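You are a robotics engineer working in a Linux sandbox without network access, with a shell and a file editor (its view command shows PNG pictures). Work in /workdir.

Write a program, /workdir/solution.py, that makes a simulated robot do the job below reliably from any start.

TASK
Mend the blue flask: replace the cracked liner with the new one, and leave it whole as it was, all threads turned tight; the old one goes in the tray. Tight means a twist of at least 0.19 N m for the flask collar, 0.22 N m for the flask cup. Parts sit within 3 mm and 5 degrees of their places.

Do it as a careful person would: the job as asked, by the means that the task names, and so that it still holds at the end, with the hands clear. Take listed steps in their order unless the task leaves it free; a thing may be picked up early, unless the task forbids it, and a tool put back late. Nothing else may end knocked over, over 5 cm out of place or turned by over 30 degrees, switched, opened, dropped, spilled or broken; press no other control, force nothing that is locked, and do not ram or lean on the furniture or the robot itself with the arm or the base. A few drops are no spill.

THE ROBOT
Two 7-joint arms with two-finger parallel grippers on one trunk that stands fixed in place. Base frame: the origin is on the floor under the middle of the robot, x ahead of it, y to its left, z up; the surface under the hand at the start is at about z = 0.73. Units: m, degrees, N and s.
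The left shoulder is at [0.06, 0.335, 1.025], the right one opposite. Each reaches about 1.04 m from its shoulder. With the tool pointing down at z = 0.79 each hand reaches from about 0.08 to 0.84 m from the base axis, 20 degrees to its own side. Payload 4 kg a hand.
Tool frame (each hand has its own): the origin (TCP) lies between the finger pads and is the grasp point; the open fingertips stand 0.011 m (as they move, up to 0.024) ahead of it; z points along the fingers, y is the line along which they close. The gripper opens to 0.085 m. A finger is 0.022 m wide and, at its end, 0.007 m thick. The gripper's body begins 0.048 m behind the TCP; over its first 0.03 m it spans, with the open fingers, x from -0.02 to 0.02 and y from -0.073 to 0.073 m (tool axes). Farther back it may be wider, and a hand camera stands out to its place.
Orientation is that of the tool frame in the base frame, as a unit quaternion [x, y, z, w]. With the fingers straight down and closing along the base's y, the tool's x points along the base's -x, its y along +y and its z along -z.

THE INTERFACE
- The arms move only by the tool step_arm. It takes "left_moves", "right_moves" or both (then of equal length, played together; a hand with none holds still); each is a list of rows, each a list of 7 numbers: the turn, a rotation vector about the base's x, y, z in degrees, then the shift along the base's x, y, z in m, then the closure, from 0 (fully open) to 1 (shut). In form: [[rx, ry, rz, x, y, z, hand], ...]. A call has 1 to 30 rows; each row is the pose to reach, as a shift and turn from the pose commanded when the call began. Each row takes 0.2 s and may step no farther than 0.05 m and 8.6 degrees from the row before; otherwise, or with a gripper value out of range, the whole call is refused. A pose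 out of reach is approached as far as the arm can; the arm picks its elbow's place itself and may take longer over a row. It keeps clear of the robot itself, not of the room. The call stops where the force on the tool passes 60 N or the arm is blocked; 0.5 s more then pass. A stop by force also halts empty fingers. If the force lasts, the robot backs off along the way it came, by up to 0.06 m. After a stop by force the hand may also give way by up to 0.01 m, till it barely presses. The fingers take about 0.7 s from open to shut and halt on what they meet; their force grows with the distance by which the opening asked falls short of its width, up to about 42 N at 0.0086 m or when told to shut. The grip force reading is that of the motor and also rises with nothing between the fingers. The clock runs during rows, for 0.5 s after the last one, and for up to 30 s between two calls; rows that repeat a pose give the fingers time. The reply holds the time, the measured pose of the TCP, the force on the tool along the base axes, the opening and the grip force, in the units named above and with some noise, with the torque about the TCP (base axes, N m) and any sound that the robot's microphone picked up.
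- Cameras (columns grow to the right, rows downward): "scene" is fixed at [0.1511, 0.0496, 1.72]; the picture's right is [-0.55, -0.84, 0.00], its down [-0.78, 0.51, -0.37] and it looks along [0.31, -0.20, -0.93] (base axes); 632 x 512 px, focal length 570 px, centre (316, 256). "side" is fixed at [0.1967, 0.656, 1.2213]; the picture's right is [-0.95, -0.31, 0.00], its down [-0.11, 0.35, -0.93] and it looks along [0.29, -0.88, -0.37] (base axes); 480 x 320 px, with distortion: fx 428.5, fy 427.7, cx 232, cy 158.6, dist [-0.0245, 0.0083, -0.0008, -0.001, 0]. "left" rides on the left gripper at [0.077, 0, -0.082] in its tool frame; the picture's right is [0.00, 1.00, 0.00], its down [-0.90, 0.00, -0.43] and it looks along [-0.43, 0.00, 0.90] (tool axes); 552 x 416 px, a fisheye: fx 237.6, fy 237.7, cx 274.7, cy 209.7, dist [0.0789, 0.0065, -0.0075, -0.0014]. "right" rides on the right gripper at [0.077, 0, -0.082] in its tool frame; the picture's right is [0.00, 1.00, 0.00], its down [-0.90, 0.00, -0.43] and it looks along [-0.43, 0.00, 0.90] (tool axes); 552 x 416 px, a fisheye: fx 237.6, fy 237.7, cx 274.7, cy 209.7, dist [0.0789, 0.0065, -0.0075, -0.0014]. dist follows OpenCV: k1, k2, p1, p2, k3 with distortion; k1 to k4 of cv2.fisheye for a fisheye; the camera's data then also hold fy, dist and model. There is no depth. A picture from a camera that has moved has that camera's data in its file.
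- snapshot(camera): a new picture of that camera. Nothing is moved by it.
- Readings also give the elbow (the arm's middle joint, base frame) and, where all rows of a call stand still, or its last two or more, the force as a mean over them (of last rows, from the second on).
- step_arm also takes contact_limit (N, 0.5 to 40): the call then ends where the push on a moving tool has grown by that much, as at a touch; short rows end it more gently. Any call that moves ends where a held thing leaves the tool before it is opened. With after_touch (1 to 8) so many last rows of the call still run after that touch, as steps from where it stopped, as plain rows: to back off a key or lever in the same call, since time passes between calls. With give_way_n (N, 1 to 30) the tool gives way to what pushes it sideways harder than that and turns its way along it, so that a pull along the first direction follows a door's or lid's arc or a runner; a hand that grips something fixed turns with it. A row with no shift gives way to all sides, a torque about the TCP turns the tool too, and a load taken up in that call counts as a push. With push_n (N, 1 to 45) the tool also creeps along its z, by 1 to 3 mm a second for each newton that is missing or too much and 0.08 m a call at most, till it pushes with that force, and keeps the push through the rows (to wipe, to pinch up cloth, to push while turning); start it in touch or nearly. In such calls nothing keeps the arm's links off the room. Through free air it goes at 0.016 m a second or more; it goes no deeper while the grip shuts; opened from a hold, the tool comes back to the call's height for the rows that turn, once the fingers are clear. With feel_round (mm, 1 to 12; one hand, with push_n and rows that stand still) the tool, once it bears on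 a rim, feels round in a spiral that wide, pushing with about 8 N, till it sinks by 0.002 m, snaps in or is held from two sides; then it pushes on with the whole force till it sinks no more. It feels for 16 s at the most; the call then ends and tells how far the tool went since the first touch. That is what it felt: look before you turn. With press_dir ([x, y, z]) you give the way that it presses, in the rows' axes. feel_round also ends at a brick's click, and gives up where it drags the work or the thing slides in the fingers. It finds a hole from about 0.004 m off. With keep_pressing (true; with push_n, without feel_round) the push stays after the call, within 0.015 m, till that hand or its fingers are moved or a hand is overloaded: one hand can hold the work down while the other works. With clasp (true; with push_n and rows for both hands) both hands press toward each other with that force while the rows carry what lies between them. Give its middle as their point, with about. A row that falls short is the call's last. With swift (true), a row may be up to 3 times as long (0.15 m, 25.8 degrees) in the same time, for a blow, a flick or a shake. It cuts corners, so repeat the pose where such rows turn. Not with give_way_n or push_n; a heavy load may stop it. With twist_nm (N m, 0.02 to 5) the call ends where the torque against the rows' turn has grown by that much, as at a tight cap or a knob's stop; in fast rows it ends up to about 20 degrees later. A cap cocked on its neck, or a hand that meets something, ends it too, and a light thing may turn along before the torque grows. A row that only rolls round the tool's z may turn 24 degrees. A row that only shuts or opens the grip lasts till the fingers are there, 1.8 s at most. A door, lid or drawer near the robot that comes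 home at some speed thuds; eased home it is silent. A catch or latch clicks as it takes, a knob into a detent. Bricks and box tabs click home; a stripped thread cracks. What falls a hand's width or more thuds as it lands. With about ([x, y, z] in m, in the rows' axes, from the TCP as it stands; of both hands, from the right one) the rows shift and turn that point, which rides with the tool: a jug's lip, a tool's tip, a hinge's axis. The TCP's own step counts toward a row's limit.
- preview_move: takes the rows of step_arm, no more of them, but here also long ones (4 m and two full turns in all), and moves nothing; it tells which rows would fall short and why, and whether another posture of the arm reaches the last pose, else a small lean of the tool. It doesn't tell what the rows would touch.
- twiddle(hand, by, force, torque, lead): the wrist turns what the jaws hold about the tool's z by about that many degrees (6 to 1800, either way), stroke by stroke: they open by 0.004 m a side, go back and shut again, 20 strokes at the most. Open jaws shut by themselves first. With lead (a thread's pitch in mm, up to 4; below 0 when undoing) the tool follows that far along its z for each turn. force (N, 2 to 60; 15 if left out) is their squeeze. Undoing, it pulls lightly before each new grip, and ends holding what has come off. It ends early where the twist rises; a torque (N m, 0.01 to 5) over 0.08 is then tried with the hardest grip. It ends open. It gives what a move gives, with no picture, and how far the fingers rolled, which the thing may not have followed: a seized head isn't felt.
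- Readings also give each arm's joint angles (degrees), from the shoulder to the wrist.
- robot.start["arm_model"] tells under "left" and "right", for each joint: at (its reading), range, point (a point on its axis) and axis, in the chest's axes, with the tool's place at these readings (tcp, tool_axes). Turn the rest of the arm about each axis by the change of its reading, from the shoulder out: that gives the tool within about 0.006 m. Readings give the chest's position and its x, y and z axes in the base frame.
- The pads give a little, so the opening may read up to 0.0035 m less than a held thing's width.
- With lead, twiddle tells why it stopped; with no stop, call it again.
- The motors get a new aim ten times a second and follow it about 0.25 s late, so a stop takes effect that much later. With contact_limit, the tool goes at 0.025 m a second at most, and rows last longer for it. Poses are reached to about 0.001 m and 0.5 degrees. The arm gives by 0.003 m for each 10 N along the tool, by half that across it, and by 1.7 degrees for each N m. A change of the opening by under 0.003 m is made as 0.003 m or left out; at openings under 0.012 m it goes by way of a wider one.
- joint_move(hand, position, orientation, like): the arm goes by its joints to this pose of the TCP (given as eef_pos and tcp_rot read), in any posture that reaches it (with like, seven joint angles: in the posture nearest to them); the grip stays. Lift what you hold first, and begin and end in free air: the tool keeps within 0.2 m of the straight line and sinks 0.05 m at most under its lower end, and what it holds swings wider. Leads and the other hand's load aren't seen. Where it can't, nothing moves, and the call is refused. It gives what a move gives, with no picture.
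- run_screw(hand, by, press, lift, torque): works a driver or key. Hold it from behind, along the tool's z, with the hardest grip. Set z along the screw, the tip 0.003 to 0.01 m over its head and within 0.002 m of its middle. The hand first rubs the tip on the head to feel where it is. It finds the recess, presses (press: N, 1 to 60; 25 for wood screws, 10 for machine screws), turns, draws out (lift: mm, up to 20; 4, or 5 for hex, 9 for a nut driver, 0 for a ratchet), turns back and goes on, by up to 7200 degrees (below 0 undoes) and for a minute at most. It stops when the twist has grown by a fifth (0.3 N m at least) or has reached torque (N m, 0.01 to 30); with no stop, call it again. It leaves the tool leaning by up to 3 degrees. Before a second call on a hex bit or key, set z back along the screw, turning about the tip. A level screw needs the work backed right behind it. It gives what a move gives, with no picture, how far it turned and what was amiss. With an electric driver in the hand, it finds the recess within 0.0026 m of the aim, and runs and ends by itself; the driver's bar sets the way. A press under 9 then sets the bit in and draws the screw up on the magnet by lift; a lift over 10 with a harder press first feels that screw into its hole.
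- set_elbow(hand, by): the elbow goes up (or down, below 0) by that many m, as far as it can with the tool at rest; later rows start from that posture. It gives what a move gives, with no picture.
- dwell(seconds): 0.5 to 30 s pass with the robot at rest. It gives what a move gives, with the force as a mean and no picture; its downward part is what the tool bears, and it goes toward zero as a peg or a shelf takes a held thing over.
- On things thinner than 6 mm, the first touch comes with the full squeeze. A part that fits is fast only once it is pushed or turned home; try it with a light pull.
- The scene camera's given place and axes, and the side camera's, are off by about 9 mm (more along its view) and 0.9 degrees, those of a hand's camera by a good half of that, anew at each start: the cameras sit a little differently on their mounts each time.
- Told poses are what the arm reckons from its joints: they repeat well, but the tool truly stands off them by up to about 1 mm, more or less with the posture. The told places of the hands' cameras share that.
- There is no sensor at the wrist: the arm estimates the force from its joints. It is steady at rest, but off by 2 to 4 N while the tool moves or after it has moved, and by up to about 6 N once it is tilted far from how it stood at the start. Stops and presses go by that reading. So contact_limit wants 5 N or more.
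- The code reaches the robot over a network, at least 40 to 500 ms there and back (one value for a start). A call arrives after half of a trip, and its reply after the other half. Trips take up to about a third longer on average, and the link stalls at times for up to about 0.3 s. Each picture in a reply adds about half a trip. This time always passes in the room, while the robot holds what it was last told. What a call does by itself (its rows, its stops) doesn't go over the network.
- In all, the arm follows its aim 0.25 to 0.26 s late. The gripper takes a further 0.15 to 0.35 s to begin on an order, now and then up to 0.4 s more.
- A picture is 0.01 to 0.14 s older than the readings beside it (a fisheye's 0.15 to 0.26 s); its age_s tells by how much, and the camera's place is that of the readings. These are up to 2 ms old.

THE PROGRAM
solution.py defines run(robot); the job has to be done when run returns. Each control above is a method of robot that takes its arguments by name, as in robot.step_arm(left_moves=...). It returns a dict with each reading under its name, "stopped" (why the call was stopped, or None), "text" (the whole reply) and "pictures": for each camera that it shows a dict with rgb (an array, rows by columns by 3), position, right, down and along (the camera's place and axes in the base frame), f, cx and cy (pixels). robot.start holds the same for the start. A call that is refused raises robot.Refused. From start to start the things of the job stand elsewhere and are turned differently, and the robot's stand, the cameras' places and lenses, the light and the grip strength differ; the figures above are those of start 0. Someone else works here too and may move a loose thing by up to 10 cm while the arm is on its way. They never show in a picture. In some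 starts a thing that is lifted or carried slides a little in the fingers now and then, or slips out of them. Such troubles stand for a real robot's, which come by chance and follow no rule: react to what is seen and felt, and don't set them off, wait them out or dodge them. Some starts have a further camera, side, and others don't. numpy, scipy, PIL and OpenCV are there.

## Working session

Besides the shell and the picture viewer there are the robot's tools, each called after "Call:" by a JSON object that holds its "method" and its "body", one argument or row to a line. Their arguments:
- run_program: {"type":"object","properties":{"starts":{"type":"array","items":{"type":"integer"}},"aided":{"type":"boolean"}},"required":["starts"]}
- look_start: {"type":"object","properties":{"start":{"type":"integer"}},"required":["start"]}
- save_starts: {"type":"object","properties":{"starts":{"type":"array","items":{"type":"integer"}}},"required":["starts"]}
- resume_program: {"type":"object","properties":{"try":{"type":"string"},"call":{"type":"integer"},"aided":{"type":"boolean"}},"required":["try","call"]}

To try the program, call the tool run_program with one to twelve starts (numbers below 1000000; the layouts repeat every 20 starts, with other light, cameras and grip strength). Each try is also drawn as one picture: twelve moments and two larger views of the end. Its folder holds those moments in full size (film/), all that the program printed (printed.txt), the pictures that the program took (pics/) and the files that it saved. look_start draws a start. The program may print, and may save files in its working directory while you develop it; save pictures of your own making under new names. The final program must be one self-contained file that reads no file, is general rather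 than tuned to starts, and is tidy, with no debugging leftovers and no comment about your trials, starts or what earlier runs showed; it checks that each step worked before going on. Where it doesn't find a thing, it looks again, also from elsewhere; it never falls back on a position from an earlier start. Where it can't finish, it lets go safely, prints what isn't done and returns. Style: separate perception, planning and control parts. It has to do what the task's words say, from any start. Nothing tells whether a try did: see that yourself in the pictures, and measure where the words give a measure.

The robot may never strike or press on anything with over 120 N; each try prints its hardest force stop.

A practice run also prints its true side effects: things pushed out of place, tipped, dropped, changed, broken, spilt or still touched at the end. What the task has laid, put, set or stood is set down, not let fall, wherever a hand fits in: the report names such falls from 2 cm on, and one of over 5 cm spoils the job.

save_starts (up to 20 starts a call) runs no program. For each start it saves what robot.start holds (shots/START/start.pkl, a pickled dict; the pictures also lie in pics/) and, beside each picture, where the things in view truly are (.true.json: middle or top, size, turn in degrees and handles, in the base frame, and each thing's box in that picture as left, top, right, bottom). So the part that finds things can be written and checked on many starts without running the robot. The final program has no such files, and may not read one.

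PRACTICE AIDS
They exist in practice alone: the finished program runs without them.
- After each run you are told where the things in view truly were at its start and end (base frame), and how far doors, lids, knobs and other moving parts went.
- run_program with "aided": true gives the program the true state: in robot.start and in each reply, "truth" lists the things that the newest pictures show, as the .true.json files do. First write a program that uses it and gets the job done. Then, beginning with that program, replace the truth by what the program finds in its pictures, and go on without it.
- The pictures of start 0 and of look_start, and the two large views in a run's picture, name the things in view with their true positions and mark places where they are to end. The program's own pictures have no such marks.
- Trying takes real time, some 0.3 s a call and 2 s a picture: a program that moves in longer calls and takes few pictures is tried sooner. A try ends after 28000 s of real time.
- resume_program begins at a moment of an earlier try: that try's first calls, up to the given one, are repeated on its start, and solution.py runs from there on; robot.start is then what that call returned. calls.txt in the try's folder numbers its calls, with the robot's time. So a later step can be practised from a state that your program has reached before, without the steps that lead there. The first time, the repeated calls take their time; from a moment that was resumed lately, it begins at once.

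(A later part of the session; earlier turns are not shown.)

```bash
cd /workdir; cat src/f_job.py
```

```text
# ======================================================================================
# The job
# ======================================================================================

ATTEMPTS = 12
STROKE = 210.0              # of the wrist when it turns a thread
TIGHT, FIRM = 0.45, 0.75    # N m, with a wide margin over what either thread needs


class Job:
    """Works step by step from what is known of the scene; after a trouble it clears its hands and looks anew."""

    def __init__(self, robot):
        self.rig = Rig(robot)
        self.left, self.right = self.rig.left, self.rig.right
        self.scene = None
        self.home = None            # where the flask belongs
        self.secured = 0            # how many parts of the assembly are checked to be in place
        self.stowed = False         # whether the old liner is checked to be in the tray

    # ---- looking

    def tour(self, attempt):
        """Pictures of the table from many sides, taken with both hands."""
        hands, views = (self.left, self.right), []
        for hand in hands:
            position, roll = hand.position + 0.02 * UP, -100 * hand.arm.side
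            hand.change_posture(position, hand.arm.down(position, roll), hand.arm.upright_joints(position, roll))
        for poses in zip(*(hand.arm.survey_poses(attempt) for hand in hands)):
            self.rig.move(dict(zip(hands, poses)), settle=True)
            views += [hand.look() for hand in hands]
        self.rig.move({hand: hand.arm.rest_pose() for hand in hands})
        return views

    def survey(self, attempt):
        views = self.tour(attempt)
        if self.scene is None:
            for hand in (self.left, self.right):
                hand.camera.wood = learn_wood([view for view in views if view.camera is hand.camera])
            table, patches = calibrate(views)
            say('cal', table, self.left.camera.mount, self.left.camera.wood, self.right.camera.mount, self.right.camera.wood)
            if patches < 200:
                raise Trouble("the table top is not seen well enough")
            scene = read_scene(views, table, [OLD_LINER, COLLAR, STOPPER, CUP], {})
        else:
            scene = read_scene(views, self.scene.table, self.scene.fitted, self.scene.loose)
        if scene is None:
            raise Trouble("the flask or the tray is not found")
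        self.scene, self.stowed = scene, False
        say('scene', [p.name for p in scene.fitted], scene.flask.xy, {p.name: q.xy for p, q in scene.loose.items()})

    def watch(self, views):
        """Follows the things that have been moved, as far as the views show them; tells whether any was."""
        scene = self.scene
        tray = find_tray(views, scene.table, scene.tray)
        moved, scene.tray = tray is not scene.tray, tray
        for part, known in list(scene.loose.items()):
            pose = track(part, views, known, partial(scene.vacant, part))
            if pose and np.linalg.norm(pose.xy - known.xy) > 0.01:
                scene.loose[part], moved = pose, True
                say('MOVED', part.name, known.xy, pose.xy)
        if scene.hold is None:
            pose = track(flask_shape(scene.fitted), views, scene.flask, None)
            if pose and np.linalg.norm(pose.xy - scene.flask.xy) > 0.01:
                say('MOVED flask', scene.flask.xy, pose.xy)
                scene.flask, moved = pose, True
        return moved

    def fly(self, hand, position, orientation):
        """Takes an empty hand up, over to a place and down to it."""
        height = max(self.scene.table + TRAVEL_HEIGHT, position[2])
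        if np.linalg.norm(hand.position[:2] - position[:2]) > 0.015:
            if hand.position[2] < height - 0.01:
                hand.go(at(hand.position, height))
            hand.raise_elbow()
            hand.go(at(position, height), orientation)
        if np.linalg.norm(hand.position - position) > 0.003 or abs(hand.orientation - orientation).max() > 0.02:
            hand.go(position, orientation, 0.02)

    def check_hold(self):
        """Makes sure that the flask still stands upright in the left hand; gives that hand's view."""
        view = self.left.look()
        if self.left.follow_load(view)[1]:
            raise Trouble("the flask has tilted in the left hand")
        return view

    def measure_flask(self):
        """Finds the held flask's axis from two opposite sides, which cancels and corrects the camera's error."""
        scene, hand, views = self.scene, self.right, []
        shape = flask_shape(scene.fitted)
        above = at(scene.flask.xy, scene.table + TRAVEL_HEIGHT - 0.01)
        for roll in (90, -90):
            self.fly(hand, above, RIGHT.down(above, roll))
            views.append(hand.look())
        side_view = self.check_hold()
        first, second = (fit(shape, [view], scene.flask, 0.006) for view in views)
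        say('flask', [p.name for p in scene.fitted], first.xy, second.xy, round(first.quality, 2), round(second.quality, 2))
        if min(first.quality, second.quality) < SEEN or np.linalg.norm(first.xy - second.xy) > 0.008:
            raise Trouble("the flask does not look as it should")
        scene.flask = Pose((first.foot + second.foot) / 2, UP)
        views[0].trim(scene.flask.foot - first.foot)
        views[1].place(hand.camera.mount)
        if not scene.fitted:
            side_view.trim(scene.flask.foot - fit(CASING, [side_view], scene.flask, 0.005, 0.004).foot)
        self.watch(views)

    def seen_at(self, part, lift):
        """Whether the holding hand's camera shows a threaded part at a lift over its place on the flask."""
        seat = self.scene.flask.foot + part.seat * UP
        pose = fit(part, [self.left.look()], Pose(seat + 0.007 * UP, UP), 0.002, 0.010)
        say('height', part.name, pose.foot - seat, round(pose.quality, 2))
        return pose.quality > 0.18 and pose.foot[2] - seat[2] < lift + 0.0025

    def locate(self, hand, part):
        """Finds a loose part from high up and confirms it from just above; gives the orientation for the grip."""
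        scene = self.scene
        if part not in scene.loose:
            raise Trouble(f"the {part.name} is not found")
        hand.set_gap(open_gap(part))
        for close in (False, True) * 4:
            known = scene.loose[part]
            plan = plan_grip(scene, hand.arm, part, known.foot)
            if plan is None:
                raise Trouble(f"the {part.name} cannot be gripped where it stands")
            orientation = plan[1]
            hover = known.foot[2] + part.height + 0.03 if close else scene.table + TRAVEL_HEIGHT
            self.fly(hand, at(grip_position(part, known.foot, orientation), hover), orientation)
            pose = track(part, [hand.look()], known, partial(scene.vacant, part))
            say('locate', part.name, close, pose and (pose.xy - known.xy, round(pose.quality, 2)))
            if pose and (not close or np.linalg.norm(pose.xy - known.xy) < 0.006):
                scene.loose[part] = Pose(scene.ground(pose.xy), UP)
                if close:
                    return orientation
            elif not close:
                break
        raise Trouble(f"the {part.name} does not keep its place")

    # ---- moving parts

    def close_on(self, hand, part, foot, orientation):
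        """Comes down over a part with open fingers and grips it."""
        position = grip_position(part, foot, orientation)
        hand.set_gap(open_gap(part))
        hand.go(at(position, foot[2] + part.height + 0.03), orientation, 0.02)
        if hand.feel(position - hand.position, 9.0):
            raise Trouble(f"the fingers met something on the way to the {part.name}")
        hand.grip(part, foot)

    def pick_up(self, hand, part):
        orientation = self.locate(hand, part)
        self.close_on(hand, part, self.scene.loose[part].foot, orientation)
        del self.scene.loose[part]
        hand.note_load()

    def carry(self, hand, xy, orientation, height):
        """Lifts the held part till its foot is at least at a height, and takes it over a place."""
        start = hand.load_pose
        route = plan_route(self.scene, hand.arm, hand.load.part, start.xy, xy, height)
        if route is None:
            raise Trouble(f"there is no free way for the {hand.load.part.name}")
        waypoints, z = route
        hand.bring(at(start.xy, z), hand.orientation, 0.02)
        hand.raise_elbow()
        for point in waypoints[:-1]:
            hand.bring(at(point, z), hand.arm.down(point, hand.roll, hand.load.lean))
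        hand.bring(at(xy, z), orientation)

    def let_go(self, hand):
        if hand.load:
            hand.set_gap(open_gap(hand.load.part))
        hand.go(at(hand.position, max(self.scene.table + TRAVEL_HEIGHT, hand.position[2] + 0.04)))

    def set_down(self, hand, wish=None):
        """Carries the held part to a place that is seen to be free, low if one is wished, and stands it there."""
        scene, part = self.scene, hand.load.part
        height = scene.over_flask if wish is None else hand.load_pose.foot[2] + LOW_CARRY
        for _ in range(5):
            plan = plan_set_down(scene, hand.arm, hand.load, wish)
            if plan is None:
                raise Trouble(f"there is no room to set the {part.name} down")
            foot, orientation = plan
            self.carry(hand, foot[:2], orientation, height)
            view = hand.look()
            if self.watch([view]):
                wish = None
            elif not hand.follow_load(view)[1]:
                break
        else:
            raise Trouble("things do not keep their places")
        if hand.load_pose.foot[2] > foot[2] + 0.05:
            hand.bring(foot + 0.04 * UP, orientation, 0.02)
        above = hand.lower(foot[2])
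        say('down', part.name, hand.load_pose.foot - foot)
        if abs(above) > 0.016:
            raise Trouble(f"something is in the way of the {part.name}")
        scene.loose[part] = Pose(at(hand.load_pose.xy, foot[2]), UP)
        self.let_go(hand)

    # ---- holding the flask

    def take_hold(self):
        scene, left = self.scene, self.left
        plan = plan_work(scene)
        if plan is None:
            raise Trouble("there is no room to hold the flask")
        hold, moves = plan
        say('hold', hold, [(part.name, arm.side, place) for part, arm, place in moves])
        for part, arm, place in moves:
            hand = left if arm is LEFT else self.right
            self.pick_up(hand, part)
            self.set_down(hand, place)
            hand.go(*arm.rest_pose())
            hand.set_gap(FULL_GAP)
        left.change_posture(*SIDEWAYS_REST, SIDEWAYS_JOINTS)
        position, orientation = scene.hold_pose(scene.flask.xy, hold.azimuth, STANDOFF)
        left.go(at(position, scene.table + TRAVEL_HEIGHT), orientation)
        start = scene.flask.xy
        if self.watch([self.right.look(), left.look()]) or not hold_fits(scene, hold, 0.0):
            raise Trouble("something has been moved")
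        scene.hold = hold
        self.grasp_flask((STANDOFF, STANDOFF / 2))
        if self.home is None:
            self.home = start
        if hold.lift:
            self.shift_flask(hold)

    def grasp_flask(self, stations):
        """Looks at the flask from stations on the way in, and closes the left hand round it."""
        scene, left, views = self.scene, self.left, []
        for back in stations:
            left.go(*scene.hold_pose(scene.flask.xy, scene.hold.azimuth, back), step=0.025)
            views.append(left.look())
            pose = fit(flask_shape(scene.fitted), views, scene.flask, 0.005 if back else 0.012)
            say('side', pose.foot - scene.flask.foot, round(pose.quality, 2))
            if pose.quality < SEEN:
                raise Trouble("the flask is not where it was")
            scene.flask = pose
        if left.feel(scene.hold_pose(scene.flask.xy, scene.hold.azimuth)[0] - left.position, 9.0):
            raise Trouble("the fingers met something on the way to the flask")
        left.grip(BARREL, scene.flask.foot)
        left.note_load()

    def shift_flask(self, way):
        """Carries the flask to a spot, lets it find its feet and grips it anew."""
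        scene, left = self.scene, self.left
        for xy in (scene.flask.xy, way.spot):
            left.bring(at(xy, scene.table + way.lift), left.orientation, 0.015)
        left.lower(scene.table)
        say('shift', left.load_pose.foot[2] - scene.table)
        scene.flask = Pose(at(left.load_pose.xy, scene.table), UP)
        left.set_gap(FULL_GAP)
        self.grasp_flask((0.0,))

    def release_flask(self):
        """Opens the left hand, draws it back from the flask and raises it."""
        scene, left = self.scene, self.left
        if left.load and left.load_pose.foot[2] > scene.table + 0.005:
            left.lower(scene.table)
            scene.flask = Pose(at(left.load_pose.xy, scene.table), UP)
        left.set_gap(FULL_GAP)
        ahead = at(heading(scene.hold.azimuth), 0.0)
        back = np.clip(STANDOFF - (scene.flask.foot - left.position) @ ahead, 0.0, STANDOFF)
        left.go(left.position - back * ahead, step=0.02)
        scene.hold = None
        left.go(at(left.position, scene.table + TRAVEL_HEIGHT))

    def put_flask_back(self):
        """Brings the flask back to its place, if it was shifted and the way is free, and lets go of it."""
        scene = self.scene
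        self.right.go(*RIGHT.rest_pose())
        if np.linalg.norm(scene.flask.xy - self.home) > 0.02:
            way = plan_return(scene, self.home)
            if way:
                self.shift_flask(way)
        self.release_flask()
        self.home = None

    # ---- threads

    def regrip(self, part, undone, roll):
        """Opens, rolls the wrist and takes a threaded part again; undone is how far it stands from tight."""
        hand = self.right
        foot = self.scene.flask.foot + (part.seat + np.clip(part.pitch * undone / 360, 0, part.thread)) * UP
        hand.set_gap(open_gap(part))
        if hand.orientation[2, 2] < -0.999 and abs(roll - hand.roll) > 30:
            hand.turn(roll - hand.roll, 18)
        hand.go(foot + part.grip_height * UP, RIGHT.down(foot, roll))
        hand.grip(part, foot)

    def unscrew(self, part, lift):
        """Turns a part, which stands at a lift over its place, stroke by stroke till a light pull frees it."""
        hand = self.right
        for undone in 360 * lift / part.pitch + STROKE * np.arange(1, 9):
            if hand.turn(STROKE, 7.5, part.pitch * STROKE / 360):
                raise Trouble(f"the {part.name} does not turn")
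            if part.pitch * (undone - 45) / 360 > part.thread:
                before = hand.position
                if self.pull_free(7.0):
                    return
                say('still on', part.name, undone)
                hand.go(before)
            self.regrip(part, undone, -STROKE / 2)
        raise Trouble(f"the {part.name} does not come off")

    def twist(self, samples):
        """The torque between the two hands about the vertical, as both feel it."""
        total = 0.0
        for sample in range(samples):
            if sample:
                self.rig.call("dwell", seconds=0.5)
            total += self.right.reading("ft_torque")[2] - self.left.reading("ft_torque")[2]
        return total / (2 * samples)

    def tighten(self, slack, undone):
        """Turns on in small steps; tells whether it is tight, which takes a firmer twist short of the thread's end."""
        start = self.right.roll
        for _ in range(14):
            self.right.turn(-1.5, 1.5)
            say('tight', round(self.right.roll, 1), round(self.twist(1) - slack, 2))
            needed = TIGHT if start - self.right.roll > undone + 5 else FIRM
            if self.twist(1) - slack > needed and self.twist(4) - slack > TIGHT:
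                return True
        return False

    def screw_on(self, part):
        hand = self.right
        undone = 360 * part.thread / part.pitch
        self.regrip(part, undone, STROKE / 2)
        slack = self.twist(4)
        for _ in range(16):
            if hand.roll < 20 - STROKE / 2:
                self.regrip(part, undone, STROKE / 2)
            start, room = hand.roll, hand.roll + STROKE / 2
            angle, pace = (undone - 40, 7.2) if undone > 60 else (75, 2.5)
            stopped = hand.turn(-min(angle, room), pace, push_n=5, twist_nm=0.32)
            say('screw', part.name, stopped, round(undone - start + hand.roll), hand.position, round(slack, 2))
            if stopped and self.tighten(slack, undone - start + hand.roll):
                say('TIGHT at', round(undone - start + hand.roll))
                return
            undone -= start - hand.roll
        raise Trouble(f"the {part.name} does not get tight")

    # ---- taking apart and putting together

    def pull_free(self, force):
        """Tries the gripped part with a light pull; tells whether it came off the flask."""
        hand, part = self.right, self.right.load.part
        hand.note_load()
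        self.scene.fitted.remove(part)
        if hand.feel(0.012 * UP, force):
            self.scene.fitted.append(part)
            return False
        return True

    def take_off(self, part):
        scene, hand = self.scene, self.right
        self.measure_flask()
        lift = part.thread if part.pitch and not self.seen_at(part, 0.0) else 0.0
        foot = scene.flask.foot + (part.seat + lift) * UP
        self.close_on(hand, part, foot, RIGHT.down(foot, -STROKE / 2 if part.pitch else -90))
        if part.pitch:
            self.unscrew(part, lift)
        elif not self.pull_free(15.0):
            raise Trouble(f"the {part.name} is stuck")
        self.set_down(hand)

    def seat(self, part):
        """Lowers the held part into its place, feeling for the way in where it catches on a rim."""
        hand = self.right
        for attempt in range(3):
            if attempt:
                hand.feel_round(0.002 + 0.002 * attempt)
            above = hand.lower(self.scene.table + part.seat + part.thread)
            say('seat', part.name, round(above, 4), hand.load_pose.xy - self.scene.flask.xy)
            if above < (0.003 if part.pitch else 0.011):
                return
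            if part.pitch and above < 0.02 and self.seen_at(part, part.thread):
                return
        raise Trouble(f"the {part.name} does not go into its place")

    def put_on(self, part):
        scene, hand = self.scene, self.right
        self.measure_flask()
        self.pick_up(hand, part)
        orientation = RIGHT.down(scene.flask.xy, STROKE / 2 if part.pitch else 0, hand.load.lean)
        self.carry(hand, scene.flask.xy, orientation, scene.over_flask)
        sunk, turned = hand.follow_load(hand.look())
        if turned or sunk > 0.008:
            self.set_down(hand)
            return
        self.check_hold()
        self.seat(part)
        scene.fitted.append(part)
        if part.pitch:
            self.screw_on(part)
        self.let_go(hand)
        if part.pitch and not self.seen_at(part, 0.0):
            raise Trouble(f"the {part.name} has not gone all the way down")
        self.secured += 1

    def stow_old_liner(self):
        """Sees that the old liner stands in the tray, and takes it there if it does not."""
        scene, hand = self.scene, self.right
        self.locate(hand, OLD_LINER)
        self.watch([hand.look()])
        self.stowed = scene.tray.outside(scene.loose[OLD_LINER].xy) < -0.02
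        if self.stowed:
            self.let_go(hand)
        else:
            self.pick_up(hand, OLD_LINER)
            self.set_down(hand)

    # ---- the whole

    def next_step(self):
        """What is to be done next; None once the job is done."""
        scene, whole = self.scene, self.secured == len(ASSEMBLY)
        if OLD_LINER in scene.loose and not scene.in_tray(scene.loose[OLD_LINER].xy):
            return self.stow_old_liner
        if whole and not self.stowed:
            return self.stow_old_liner
        if whole and self.home is None:
            return None
        if scene.hold is None:
            return self.take_hold
        if whole:
            return self.put_flask_back
        if len(scene.fitted) > self.secured:
            return partial(self.take_off, scene.fitted[-1])
        return partial(self.put_on, ASSEMBLY[self.secured])

    def clear_hands(self):
        """Stands down what is carried, lets go of the flask and brings both hands up to rest."""
        scene = self.scene
        for hand in (self.right, self.left):
            if hand.points_down:
                if hand.load and hand.load.part not in scene.fitted:
                    self.set_down(hand)
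                elif hand.closure == 1.0 and not hand.load:
                    hand.set_gap(min(hand.gap + 0.02, FULL_GAP))
                self.let_go(hand)
                hand.go(*hand.arm.rest_pose())
                hand.set_gap(FULL_GAP)
            else:
                if scene.hold:
                    self.release_flask()
                hand.go(*SIDEWAYS_REST)

    def give_up(self):
        """Lets go of everything as gently as it can, and tells what is not done."""
        scene = self.scene
        for hand in (self.right, self.left) if scene else ():
            with suppress(Trouble):
                if hand.points_down and hand.load and hand.load.part not in scene.fitted:
                    hand.lower(scene.table)
                    self.let_go(hand)
        with suppress(Trouble):
            if scene:
                self.clear_hands()
        for part in ASSEMBLY[self.secured:]:
            print(f"Not done: the {part.name} is not known to be in place on the flask.")
        if not self.stowed:
            print("Not done: the cracked liner is not known to be in the tray.")

    def mend(self):
        for attempt in range(ATTEMPTS):
            try:
                if self.scene:
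                    self.clear_hands()
                self.survey(attempt)
                for _ in range(30):
                    step = self.next_step()
                    if step is None:
                        print("Done: the flask is mended and the cracked liner is in the tray.")
                        return
                    step()
            except Trouble as trouble:
                print(f"Trouble: {trouble}.")
                say('TROUBLE', trouble)
        self.give_up()


def run(robot):
    Job(robot).mend()
```

```bash
cd /workdir; cat src/a_head.py src/e_control.py
```

```text
"""Mend the blue flask: swap its cracked liner for the new one and screw it together again.

The left hand holds the casing from the side while the right hand works from above.
The file has five parts: known shapes, perception, planning, control and the job itself.
Lengths are in metres and angles in degrees, in the robot's base frame.
"""
from contextlib import suppress
from dataclasses import dataclass, replace
from functools import cached_property, partial
from itertools import chain, combinations, islice

import cv2
import numpy as np
from numpy.lib.stride_tricks import sliding_window_view
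from scipy import ndimage
from scipy.spatial.transform import Rotation


def say(*a):
    pass


# ======================================================================================
# Known shapes
# ======================================================================================

TABLE_GUESS = 0.73
UP = np.array([0.0, 0.0, 1.0])
FULL_GAP = 0.085
CAMERA_IN_TOOL = np.array([0.077, 0.0, -0.082])
CAMERA_AXES_IN_TOOL = np.array([[0.0, 1.0, 0.0], [-0.902, 0.0, -0.432], [-0.432, 0.0, 0.902]])


def wrap(angle):
    return (angle + 180.0) % 360.0 - 180.0


def heading(angle):
    return np.array([np.cos(np.radians(angle)), np.sin(np.radians(angle))])


def rotation(vector):
    return Rotation.from_rotvec(vector, degrees=True).as_matrix()


def at(xy, z):
    return np.array([xy[0], xy[1], z], float)


@dataclass(frozen=True)
class Shape:
    """A round part. Its outline and its circular edges (the top one first) are (radius, height over its foot)."""
    name: str
    outline: tuple
    rings: tuple
    colour: str
    grip_height: float = 0.0    # of the tool's centre over the foot
    width: float = 0.0          # where it is gripped
    seat: float = 0.0           # of its foot over the casing's foot, when it is in place
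    pitch: float = 0.0          # of its thread

    @property
    def height(self):
        return self.outline[-1][1]

    @property
    def radius(self):
        return max(radius for radius, _ in self.outline)

    @property
    def thread(self):
        """How far over its place the part rests before it is screwed on."""
        return 0.006 if self.pitch else 0.0

    def radius_at(self, height):
        radii, heights = np.transpose(self.outline)
        return np.interp(height, heights, radii, left=0.0, right=0.0)


def in_millimetres(*pairs):
    return tuple((a / 1000, b / 1000) for a, b in pairs)


CASING = Shape("casing", in_millimetres((32.5, 0), (32.5, 126), (29.5, 126.1), (29.5, 138), (26.3, 138.1), (26.3, 150)),
               in_millimetres((24, 150), (26.3, 150), (32.5, 126), (32.5, 0)), "blue", 0.085, 0.065)
BARREL = replace(CASING, outline=CASING.outline[:2], rings=CASING.rings[2:])    # what the cup leaves in view
NEW_LINER = Shape("new liner",
                  in_millimetres((21, 0), (23, 4), (23, 140), (22, 146), (19.5, 151.5), (16.5, 155), (16.5, 174)),
                  in_millimetres((13.3, 174), (16.5, 174), (16.5, 155)), "dark", 0.180, 0.033, 0.008)
OLD_LINER = replace(NEW_LINER, name="cracked liner")
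COLLAR = Shape("collar", in_millimetres((29, 0), (29, 22), (20.3, 31), (20.3, 37.5)),
               in_millimetres((20.3, 37.5), (17.3, 37.5), (29, 22), (29, 0)), "black", 0.026, 0.058, 0.138, 0.003)
STOPPER = Shape("stopper", in_millimetres((12.5, 0), (13, 14.9), (19, 15), (19, 29), (17, 31)),
                in_millimetres((18.3, 30.3), (19, 15)), "red", 0.0345, 0.038, 0.167)
CUP = Shape("cup", in_millimetres((32.5, 0), (32.5, 38), (28.2, 76.5), (27, 79), (25, 80)),
            in_millimetres((27, 79), (32.5, 0)), "cream", 0.046, 0.065, 0.126, 0.004)
ASSEMBLY = (NEW_LINER, COLLAR, STOPPER, CUP)
PARTS = (OLD_LINER, *ASSEMBLY)
TRAY_SIZE = np.array([0.23, 0.13, 0.03])
TRAY_FLOOR = 0.004


def flask_shape(parts):
    """The casing with these parts in place, as one shape."""
    parts = [CASING, *parts]
    corners = sorted({round(part.seat + height, 5) for part in parts for _, height in part.outline})
    heights = [corners[0]] + [h + d for h in corners[1:-1] for d in (-1e-6, 1e-6)] + [corners[-1] - 1e-6]
    outline = tuple((max(float(part.radius_at(h - part.seat)) for part in parts), h) for h in heights)
    parts.sort(key=lambda part: -part.seat - part.height)
    rings = tuple((radius, part.seat + height) for part in parts for radius, height in part.rings)
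    return Shape("flask", outline, rings, parts[0].colour)


def hand_boxes(gap):
    """The fingers and the palm as boxes (low corner, high corner) in the tool frame, at a finger gap."""
    tip = 0.0245 - 0.0135 * (gap / FULL_GAP) ** 3
    half = gap / 2
    boxes = [((-0.030, -0.040, -0.090), (0.030, 0.040, -0.064))]
    for side in (-1, 1):
        for inner, outer, back, front, width in ((half, half + 0.010, tip - 0.040, tip, 0.011),
                                                 (half + 0.004, half + 0.031, tip - 0.062, tip - 0.040, 0.016),
                                                 (half / 2 + 0.008, half + 0.031, -0.085, tip - 0.055, 0.020)):
            low, high = sorted((side * inner, side * outer))
            boxes.append(((-width, low, back), (width, high, front)))
    return np.array(boxes)


def box_points(box, step):
    """Points on the faces of a box."""
    axes = [np.linspace(low, high, int(np.ceil((high - low) / step)) + 1) for low, high in zip(*box)]
    points = np.stack(np.meshgrid(*axes, indexing="ij"), -1).reshape(-1, 3)
    return points[(np.isclose(points, box[0]) | np.isclose(points, box[1])).any(1)]


# ======================================================================================
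# Control: the two hands
# ======================================================================================

class Trouble(Exception):
    """A step did not work."""


@dataclass
class Load:
    """A part in a hand, with its pose in the tool frame and a view of it in that pose."""
    part: Shape
    pose: Pose
    view: View = None

    @property
    def lean(self):
        """Of the hand, when the part is upright."""
        return np.degrees(np.arctan2(self.pose.axis[0], -self.pose.axis[2]))


class Rig:
    """The robot with its newest readings."""

    def __init__(self, robot):
        self.robot, self.readings = robot, dict(robot.start)
        self.left, self.right = Hand(self, "left"), Hand(self, "right")

    def call(self, name, **arguments):
        try:
            reply = getattr(self.robot, name)(**arguments)
        except self.robot.Refused as refusal:
            raise Trouble(f"{name} was refused: {refusal}") from refusal
        self.readings.update(reply)
        return reply

    def move(self, goals, step=0.035, settle=False, **options):
        """Takes hands along straight lines to {hand: (position, orientation)}; tells whether it was stopped."""
        legs = {hand: hand.leg(*goal) for hand, goal in goals.items()}
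        count = int(max(1, *(np.ceil(max(np.linalg.norm(shift) / step, (abs(spin) + np.linalg.norm(tilt)) / 8))
                             for shift, spin, tilt in legs.values())))
        shares, done = [*np.arange(1, count + 1) / count] + [1.0] * settle, 0.0
        for first in range(0, len(shares), 20):
            batch, rows = shares[first:first + 20], {}
            for hand, (shift, spin, tilt) in legs.items():
                turns = [Rotation.from_rotvec(share * spin * UP, degrees=True)
                         * Rotation.from_rotvec(share * tilt, degrees=True) for share in (done, *batch)]
                rows[hand.name + "_moves"] = [
                    [*(turn * turns[0].inv()).as_rotvec(degrees=True), *(shift * (share - done)), hand.closure]
                    for share, turn in zip(batch, turns[1:])]
            if self.call("step_arm", **{key: np.array(r).tolist() for key, r in rows.items()}, **options)["stopped"]:
                return True
            done = batch[-1]
        return False


class Hand:
    """One arm with its gripper and camera."""

    def __init__(self, rig, name):
        self.rig, self.name, self.arm = rig, name, LEFT if name == "left" else RIGHT
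        self.camera, self.closure, self.load = Camera(), 0.0, None

    def reading(self, key):
        return np.array(self.rig.readings[f"{self.name}_{key}"], float)

    @property
    def position(self):
        return self.reading("eef_pos")

    @property
    def orientation(self):
        return Rotation.from_quat(self.reading("tcp_rot")).as_matrix()

    @property
    def roll(self):
        return self.arm.roll(self.position, self.orientation)

    @property
    def points_down(self):
        return self.orientation[2, 2] < -0.5

    @property
    def gap(self):
        return float(self.reading("finger_gap"))

    def look(self):
        return View(self.rig.call("snapshot", camera=self.name)["pictures"][self.name], self.camera, self.gap)

    # ---- the arm

    def leg(self, position, orientation):
        """Shift, turn about the vertical and remaining tilt to a pose; the wrist goes the way round that is open."""
        now, spin = self.orientation, 0.0
        if max(now[2, 2], orientation[2, 2]) < -0.7:
            wrist = -self.arm.side * self.reading("joint angles")[6]
            roll = wrist + wrap(self.arm.roll(self.position, now) - wrist)
            spin = (self.arm.roll(position, orientation) + self.arm.bearing(position)
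                    - roll - self.arm.bearing(self.position))
        tilt = Rotation.from_matrix(rotation(-spin * UP) @ orientation @ now.T).as_rotvec(degrees=True)
        return position - self.position, spin, tilt

    def change_posture(self, position, orientation, joints):
        self.rig.call("joint_move", hand=self.name, position=[float(v) for v in position],
                      orientation=Rotation.from_matrix(orientation).as_quat().tolist(),
                      like=[float(v) for v in joints])

    def go(self, position, orientation=None, step=0.035):
        """Moves through free air and checks that it arrives."""
        orientation = self.orientation if orientation is None else orientation
        stopped = self.rig.move({self: (position, orientation)}, step, settle=True)
        self.check_load()
        if stopped:
            raise Trouble(f"the {self.name} hand was stopped: {self.rig.readings['stopped']}")
        if np.linalg.norm(self.position - position) > 0.006:
            raise Trouble(f"the {self.name} hand fell short of a pose")

    def feel(self, shift, force):
        """Moves slowly by a shift, or till it touches something; tells whether it did."""
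        touched = self.rig.move({self: (self.position + shift, self.orientation)}, 0.004, contact_limit=force)
        self.check_load()
        return touched

    def feel_round(self, width):
        """Presses on and searches in a small spiral for the way down."""
        self.rows([(0, 0)] * 2, push_n=8, feel_round=1000 * width)

    def rows(self, rows, **options):
        """Plays rows of turn about the vertical and rise; tells whether it was stopped."""
        moves = [[0.0, 0.0, float(turn), 0.0, 0.0, float(rise), self.closure] for turn, rise in rows]
        return bool(self.rig.call("step_arm", **{self.name + "_moves": moves}, **options)["stopped"])

    def turn(self, angle, pace, rise=0.0, **options):
        """Rolls about the vertical by pace degrees a row; tells whether it was stopped."""
        count = int(np.ceil(abs(angle) / pace))
        return self.rows(np.outer(np.arange(1, count + 1) / count, (angle, rise)), **options)

    def raise_elbow(self):
        """Brings the elbow back up, where it stays clear of what stands beside the robot."""
        highest = self.arm.elbow_and_wrist(self.position, self.orientation)
        if highest and np.linalg.norm(highest[0] - self.reading("elbow")) > 0.07:
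            self.rig.call("set_elbow", hand=self.name, by=float(highest[0][2] - self.reading("elbow")[2]))

    # ---- the fingers and what they hold

    def set_gap(self, gap):
        closure = float(np.clip(1 - gap / FULL_GAP, 0.0, 1.0))
        if closure != self.closure:
            self.closure, self.load = closure, None
            self.rows([(0, 0)])

    def grip(self, part, foot):
        """Shuts the fingers, which centres it between them, on a part that stands upright at foot."""
        self.set_gap(0.0)
        if not self.spans(part):
            raise Trouble(f"the {self.name} hand did not get hold of the {part.name}")
        pose = self.in_tool(Pose(foot, UP))
        self.load = Load(part, Pose(pose.foot * (1, 0, 1), pose.axis))

    def spans(self, part):
        return -0.005 < self.gap - part.width < 0.003

    def check_load(self):
        if self.load and not self.spans(self.load.part):
            part, self.load = self.load.part, None
            raise Trouble(f"the {part.name} has slipped out of the {self.name} hand")

    def in_tool(self, pose):
        return Pose((pose.foot - self.position) @ self.orientation, pose.axis @ self.orientation)

    def in_base(self, pose):
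        return Pose(self.position + self.orientation @ pose.foot, self.orientation @ pose.axis)

    @property
    def load_pose(self):
        return self.in_base(self.load.pose)

    def note_load(self):
        """Notes how the camera shows the freshly gripped part, so that a later slide can be told."""
        self.load.view = self.look()
        say('note', self.load.part.name, 0)

    def follow_load(self, view):
        """Corrects the held part's pose if it has slid between the fingers; gives how far it sank and turned."""
        load, hinge = self.load, self.orientation[:, 1]
        sunk, turned = find_slide(load.part, self.load_pose, load.view, view, self.position, hinge)
        turned *= abs(turned) > (4 if load.part.height > 0.05 else 7)
        if sunk or turned:
            load.pose, load.view = self.in_tool(self.load_pose.moved(-sunk * UP, turned * hinge, self.position)), view
        return sunk, turned

    def bring(self, foot, orientation, step=0.025):
        """Moves so that the foot of the held part comes to a place."""
        self.go(foot - orientation @ self.load.pose.foot, orientation, step)

    def lower(self, floor):
        """Lowers the held part till it bears on something; gives how far its foot then is over a floor."""
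        for _ in range(2):
            self.feel((floor - 0.012 - self.load_pose.foot[2]) * UP, 6.0)
            if self.load_pose.foot[2] < floor + 0.003:
                break
        return self.load_pose.foot[2] - floor
```

```bash
cd /workdir; cat src/c_find.py
```

```text
# ======================================================================================
# Perception: finding and measuring the round parts
# ======================================================================================

SEEN, SURE = 0.2, 0.35      # qualities of a match


@dataclass
class Pose:
    """Where a round part is: the middle of its foot and the direction of its axis."""
    foot: np.ndarray
    axis: np.ndarray
    quality: float = 0.0

    @property
    def xy(self):
        return self.foot[:2]

    def moved(self, shift, turn, pivot):
        matrix = rotation(turn)
        return Pose(pivot + matrix @ (self.foot - pivot) + shift, matrix @ self.axis)


def contour(shape, pose, eye):
    """The points of a part's silhouette and circular edges that can be seen from eye, with their tangents."""
    toward = eye - pose.foot
    eye_height = toward @ pose.axis
    front = toward - eye_height * pose.axis + 1e-9 * np.cross(pose.axis, (0.6, 0.8, 0.1))
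    distance = np.linalg.norm(front)
    frame = np.array([front / distance, np.cross(pose.axis, front / distance), pose.axis])
    points, tangents = [], []
    for radius, height in shape.rings:
        angle = np.linspace(0, 2 * np.pi, int(radius / 0.0003), endpoint=False)
        points.append(np.column_stack([radius * np.cos(angle), radius * np.sin(angle), 0 * angle + height]))
        tangents.append(np.column_stack([-np.sin(angle), np.cos(angle), 0 * angle]))
    for (r0, h0), (r1, h1) in zip(shape.outline, shape.outline[1:]):
        share = np.arange(0.0015, h1 - h0, 0.003) / (h1 - h0)
        radius, height, slope = r0 + share * (r1 - r0), h0 + share * (h1 - h0), (r1 - r0) / (h1 - h0)
        cos = (radius - slope * (height - eye_height)) / distance
        radius, height, cos = (v[abs(cos) < 0.98] for v in (radius, height, cos))
        for sin in (np.sqrt(1 - cos ** 2), -np.sqrt(1 - cos ** 2)):
            points.append(np.column_stack([radius * cos, radius * sin, height]))
            tangents.append(np.column_stack([slope * cos, slope * sin, 0 * cos + 1]))
    points, tangents = np.concatenate(points), np.concatenate(tangents)
    sight = (distance, 0, eye_height) - points
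    sight /= np.linalg.norm(sight, axis=1, keepdims=True)
    along = points[:, None] + sight[:, None] * np.geomspace(0.002, 0.2, 16)[:, None]
    hidden = (np.hypot(along[..., 0], along[..., 1]) < shape.radius_at(along[..., 2]) - 0.0005).any(1)
    return pose.foot + points[~hidden] @ frame, tangents[~hidden] @ frame


def visible_contour(shape, pose, view):
    """The contour's points that a view shows, with their pixels, their normals there and their weights."""
    points, tangents = contour(shape, pose, view.origin)
    seen = view.read(view.clear, view.project(points)) > 0.5
    points, pixels = points[seen], view.project(points[seen])
    course = view.project(points + 1e-4 * tangents[seen]) - pixels
    length = np.linalg.norm(course, axis=1)
    return points, pixels, course[:, ::-1] * (1, -1) / length[:, None], np.minimum(length / 0.05, 1.0)


def edges_across(view, pixels, normals, reach):
    """How much like an edge the picture is at each half pixel along each normal, from 0 to 1."""
    steps = np.arange(-2 * reach, 2 * reach + 1) / 2
    line = pixels[:, None] + normals[:, None] * steps[:, None]
    aside = normals[:, None, ::-1] * (1, -1)
    tones = sum(view.read(view.tones, line + k * aside) for k in (-1.2, 0, 1.2)) / 3
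    slope = np.linalg.norm(np.gradient(tones, 0.5, axis=1), axis=2)
    lengthwise = np.linalg.norm(view.read(view.tones, line + aside) - view.read(view.tones, line - aside), axis=2) / 2
    strength = slope / (ndimage.maximum_filter1d(slope, 9, axis=1) + lengthwise + 2.5)
    return strength ** 2 * view.read(view.clear, line)


def fit(shape, views, pose, reach, lift=0.0):
    """Shifts an upright part sideways within reach, and up or down within lift, till its contour lies on edges."""
    freedoms = np.diag([reach, reach, lift])[:3 if lift else 2]
    for span, count in ((1.0, 23 if lift else 33), (0.3, 11), (0.12, 9)):
        trials = np.stack(np.meshgrid(*[np.linspace(-span, span, count)] * len(freedoms)), -1).reshape(-1, len(freedoms))
        scores, total = np.zeros(len(trials)), 1e-9
        for view in views:
            points, pixels, normals, weight = visible_contour(shape, pose, view)
            if len(points) < 20:
                continue
            rates = ((view.project(points + 0.01 * freedoms[:, None]) - pixels) * normals).sum(-1) * 100
            extent = int(min(abs(rates).sum(0).max() * span, 80)) + 4
            blur = np.median(np.linalg.norm(rates, axis=0)) * span / (count - 1) * 2
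            edges = ndimage.gaussian_filter1d(edges_across(view, pixels, normals, extent), max(blur, 0.3), axis=1)
            places = np.clip(2 * (trials @ rates + extent), 0, 4 * extent - 1e-3)
            index, rows = places.astype(int), np.arange(len(points))
            scores += (edges[rows, index] * (1 - places + index) + edges[rows, index + 1] * (places - index)) @ weight
            total += weight.sum()
        best = (scores / total - 0.02 * (trials ** 2).sum(1)).argmax()
        pose = Pose(pose.foot + trials[best] @ freedoms, pose.axis, scores[best] / total)
    return pose


def colour_share(shape, views, pose):
    """How well the top of a part at this pose has the part's colour; 0 where it cannot be seen."""
    inner = shape is COLLAR
    radius, height = (0.0245, 0.0265) if inner else (0.7 * shape.rings[0][0], shape.height)
    across = np.linalg.svd(pose.axis[None])[2][1:]
    points = pose.foot + height * pose.axis + radius * heading(np.arange(0, 360, 15)).T @ across
    votes = np.concatenate([view.read(view.colours[shape.colour], view.project(points))
                            [view.read(view.clear, view.project(points)) > 0.5] for view in views])
    return votes.mean() if len(votes) > 6 else 0.0


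def top_likeness(shape, views, grid, foot_height):
    """For each cell, how much the views agree that the round top of an upright part lies over it."""
    radius, height = shape.rings[0]
    cells = np.arange(-int(0.04 / grid.step), int(0.04 / grid.step) + 1) * grid.step
    spread, angle = np.hypot(cells[:, None], cells), np.arctan2(cells, cells[:, None])
    ring = np.exp(-0.5 * ((spread - radius) / (0.6 * grid.step)) ** 2)
    disc = abs(spread - 0.022) < 0.004 if shape is COLLAR else spread < 0.85 * radius
    total, seen = 0.0, 0.0
    for view in views:
        pixels = view.project(grid.points(foot_height + height))
        clear = view.read(view.clear, pixels)
        down, across = np.gradient(view.read(view.tones, pixels), axis=(0, 1))
        scale = cv2.erode(clear, np.ones((3, 3))) / ((down ** 2 + across ** 2).sum(2) + 25)
        edge = (cv2.filter2D((down ** 2 - across ** 2).sum(2) * scale, -1, ring * np.cos(2 * angle) / ring.sum())
                + cv2.filter2D(2 * (down * across).sum(2) * scale, -1, ring * np.sin(2 * angle) / ring.sum()))
        colour = cv2.filter2D(view.read(view.colours[shape.colour], pixels) * clear, -1, disc / disc.sum())
        total = total + np.maximum(edge, 0) * colour
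        seen = seen + cv2.filter2D(clear, -1, disc / disc.sum())
    return total / (seen + 0.15 * len(views))


def judge(shape, views, foot):
    """The pose of an upright part close to a place; its quality tells how well the views bear it out."""
    pose = fit(shape, views, Pose(foot, UP), 0.005)
    return replace(pose, quality=pose.quality * ramp(colour_share(shape, views, pose), 0.0, 0.7))


def find(shape, views, foot_height, near=None, reach=0.13, allowed=None):
    """The likeliest pose of an upright part, anywhere on the table or near a point; None if it is not seen."""
    grid = Grid(0.002) if near is None else Grid(0.002, near[:2] - reach - 0.04, near[:2] + reach + 0.04)
    likeness = top_likeness(shape, views, grid, foot_height)
    if near is not None:
        likeness *= np.linalg.norm(grid.xy - near[:2], axis=2) < reach
    if allowed is not None:
        likeness *= allowed(grid.xy)
    peaks = (likeness == ndimage.maximum_filter(likeness, 11)) & (likeness > max(0.04, 0.4 * likeness.max()))
    found = [judge(shape, views, at(xy, foot_height)) for xy in grid.xy[peaks][np.argsort(-likeness[peaks])[:4]]]
    say('find', shape.name, [(round(p.quality, 2), p.xy.round(4).tolist()) for p in found[:3]])
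    return max((pose for pose in found if pose.quality > SEEN), key=lambda pose: pose.quality, default=None)


def find_slide(shape, pose, before, now, pivot, hinge):
    """How far a held part has sunk, and turned about the line between the fingers, from one view to another."""
    points, pixels, normals, weight = visible_contour(shape, pose, now)
    pattern, edges = edges_across(before, pixels, normals, 4), edges_across(now, pixels, normals, 44)
    pattern = (pattern - pattern.mean(1, keepdims=True)) * weight[:, None]
    match = np.einsum("ik,isk->is", pattern, sliding_window_view(edges, pattern.shape[1], axis=1))
    sinks, turns = np.arange(-0.002, 0.0201, 0.0005), np.arange(-20, 20.1, 0.5)
    turned = pivot + (points - pivot) @ rotation(turns[:, None] * hinge).transpose(0, 2, 1)
    offsets = ((now.project(turned - sinks[:, None, None, None] * UP) - pixels) * normals).sum(-1)
    scores = match[np.arange(len(points)), np.clip(2 * offsets + 80.5, 0, 160).astype(int)].sum(-1)
    sink, turn = np.unravel_index(scores.argmax(), scores.shape)
    say('slide', shape.name, round(sinks[sink] * 1000, 1), turns[turn], round(match[:, 80].sum() / scores.max(), 2))
    return (sinks[sink], turns[turn]) if scores.max() > 2 * match[:, 80].sum() else (0.0, 0.0)


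def track(shape, views, known, allowed):
    """A part's pose near its known one; None if the views do not show it."""
    pose = judge(shape, views, known.foot)
    if pose.quality > SURE:
        return pose
    other = find(shape, views, known.foot[2], known.xy, allowed=allowed)
    if other and other.quality > max(SURE, 1.5 * pose.quality):
        return other
    return pose if pose.quality > SEEN else None


# ======================================================================================
# Perception: the tray and the rest of the table
# ======================================================================================

@dataclass
class Tray:
    xy: np.ndarray
    yaw: float

    def outside(self, xy):
        """How far points lie outside the rim, seen from above; below zero inside."""
        offset = np.asarray(xy) - self.xy
        beyond = abs(np.stack([offset @ heading(self.yaw), offset @ heading(self.yaw + 90)], -1)) - TRAY_SIZE[:2] / 2
        return np.linalg.norm(np.maximum(beyond, 0), axis=-1) + np.minimum(beyond.max(-1), 0)


def tally(views, grid, height, colour):
    """Per cell at a height: the summed share of a colour over the views, and how many views see it."""
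    votes, seen = 0.0, 0.0
    for view in views:
        pixels = view.project(grid.points(height))
        clear = view.read(view.clear, pixels)
        votes, seen = votes + view.read(view.colours[colour], pixels) * clear, seen + clear
    return votes, seen


def find_tray(views, table, known=None):
    """The dull rectangle of the tray's size with wood round it; known if nothing fits clearly better."""
    grid = Grid(0.004) if known is None else Grid(0.004, known.xy - 0.28, known.xy + 0.28)
    wood, seen = tally(views, grid, table + 0.7 * TRAY_SIZE[2], "wood")
    dull = tally(views, grid, table + 0.7 * TRAY_SIZE[2], "dull")[0]
    patch = Grid(grid.step, (-0.16, -0.16), (0.161, 0.161)).xy
    best, tray, to_beat = 0.0, None, 0.35 if known is None else 0.6
    for yaw in np.arange(0, 180, 3):
        outside = Tray(np.zeros(2), yaw).outside(patch)
        score = 1.0
        for votes, zone in ((dull, outside < -0.004), (wood, abs(outside - 0.014) < 0.009)):
            kernel = (zone / zone.sum()).astype(np.float32)
            share, covered = (cv2.filter2D(v, -1, kernel, borderType=cv2.BORDER_CONSTANT)
                            for v in (votes / (seen + 0.01), seen / (seen + 0.01)))
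            score = score * share / np.maximum(covered, 0.6)
        if known is not None:
            distance = np.linalg.norm(grid.xy - known.xy, axis=2)
            score *= distance < 0.13
            if abs(wrap(2 * (yaw - known.yaw))) < 10:
                to_beat = max(to_beat, 1.25 * score[distance < 0.008].max())
        if score.max() > best:
            best, tray = score.max(), Tray(grid.xy[score > 0.99 * score.max()].mean(0), yaw)
    say('tray', round(best, 2), round(to_beat, 2), tray)
    return tray if best > to_beat else known


class Surroundings:
    """The bare table and whatever else stands on it, leaving out the things of the job."""

    def __init__(self, views, table, tray, spots):
        self.grid, self.table = Grid(0.01), table
        votes, seen = tally(views, self.grid, table, "wood")
        bare = votes > np.clip(0.3 * seen, 0.6, 1.8)
        on_table = np.maximum.accumulate(bare, axis=0)
        bare |= on_table & (tray.outside(self.grid.xy) < 0.025)
        for xy in spots:
            bare |= on_table & (np.linalg.norm(self.grid.xy - xy, axis=2) < 0.055)
        self.bare_reach = (ndimage.distance_transform_edt(np.pad(bare, 1))[1:-1, 1:-1] - 0.5) * self.grid.step

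        clutter = ~bare & (seen > 0.5) & (on_table | ~bare.any(0))
        pale = ndimage.uniform_filter(tally(views, self.grid, table, "pale")[0] / (seen + 0.01), 9) > 0.3
        boards = ndimage.binary_opening(clutter & pale, np.ones((6, 6)))
        heights = np.where(clutter, 0.015, -1.0)
        for row in range(1, len(heights)):
            heights[row] = np.where(boards[row], np.clip(heights[row - 1], 0, 0.27) + 0.016, heights[row])
        self.heights = heights
        free = np.arange(0, 0.45, self.grid.step) > heights[..., None]
        self.distances = (ndimage.distance_transform_edt(free) - 0.5) * self.grid.step

    def bare_radius(self, xy):
        """Radius of the bare wood round points."""
        return self.grid.read(self.bare_reach, xy)

    def distance(self, points):
        cells = (points - at(self.grid.low, self.table)) / self.grid.step
        values = ndimage.map_coordinates(self.distances, cells.reshape(-1, 3).T, order=1, mode="nearest")
        return values.reshape(points.shape[:-1])
```

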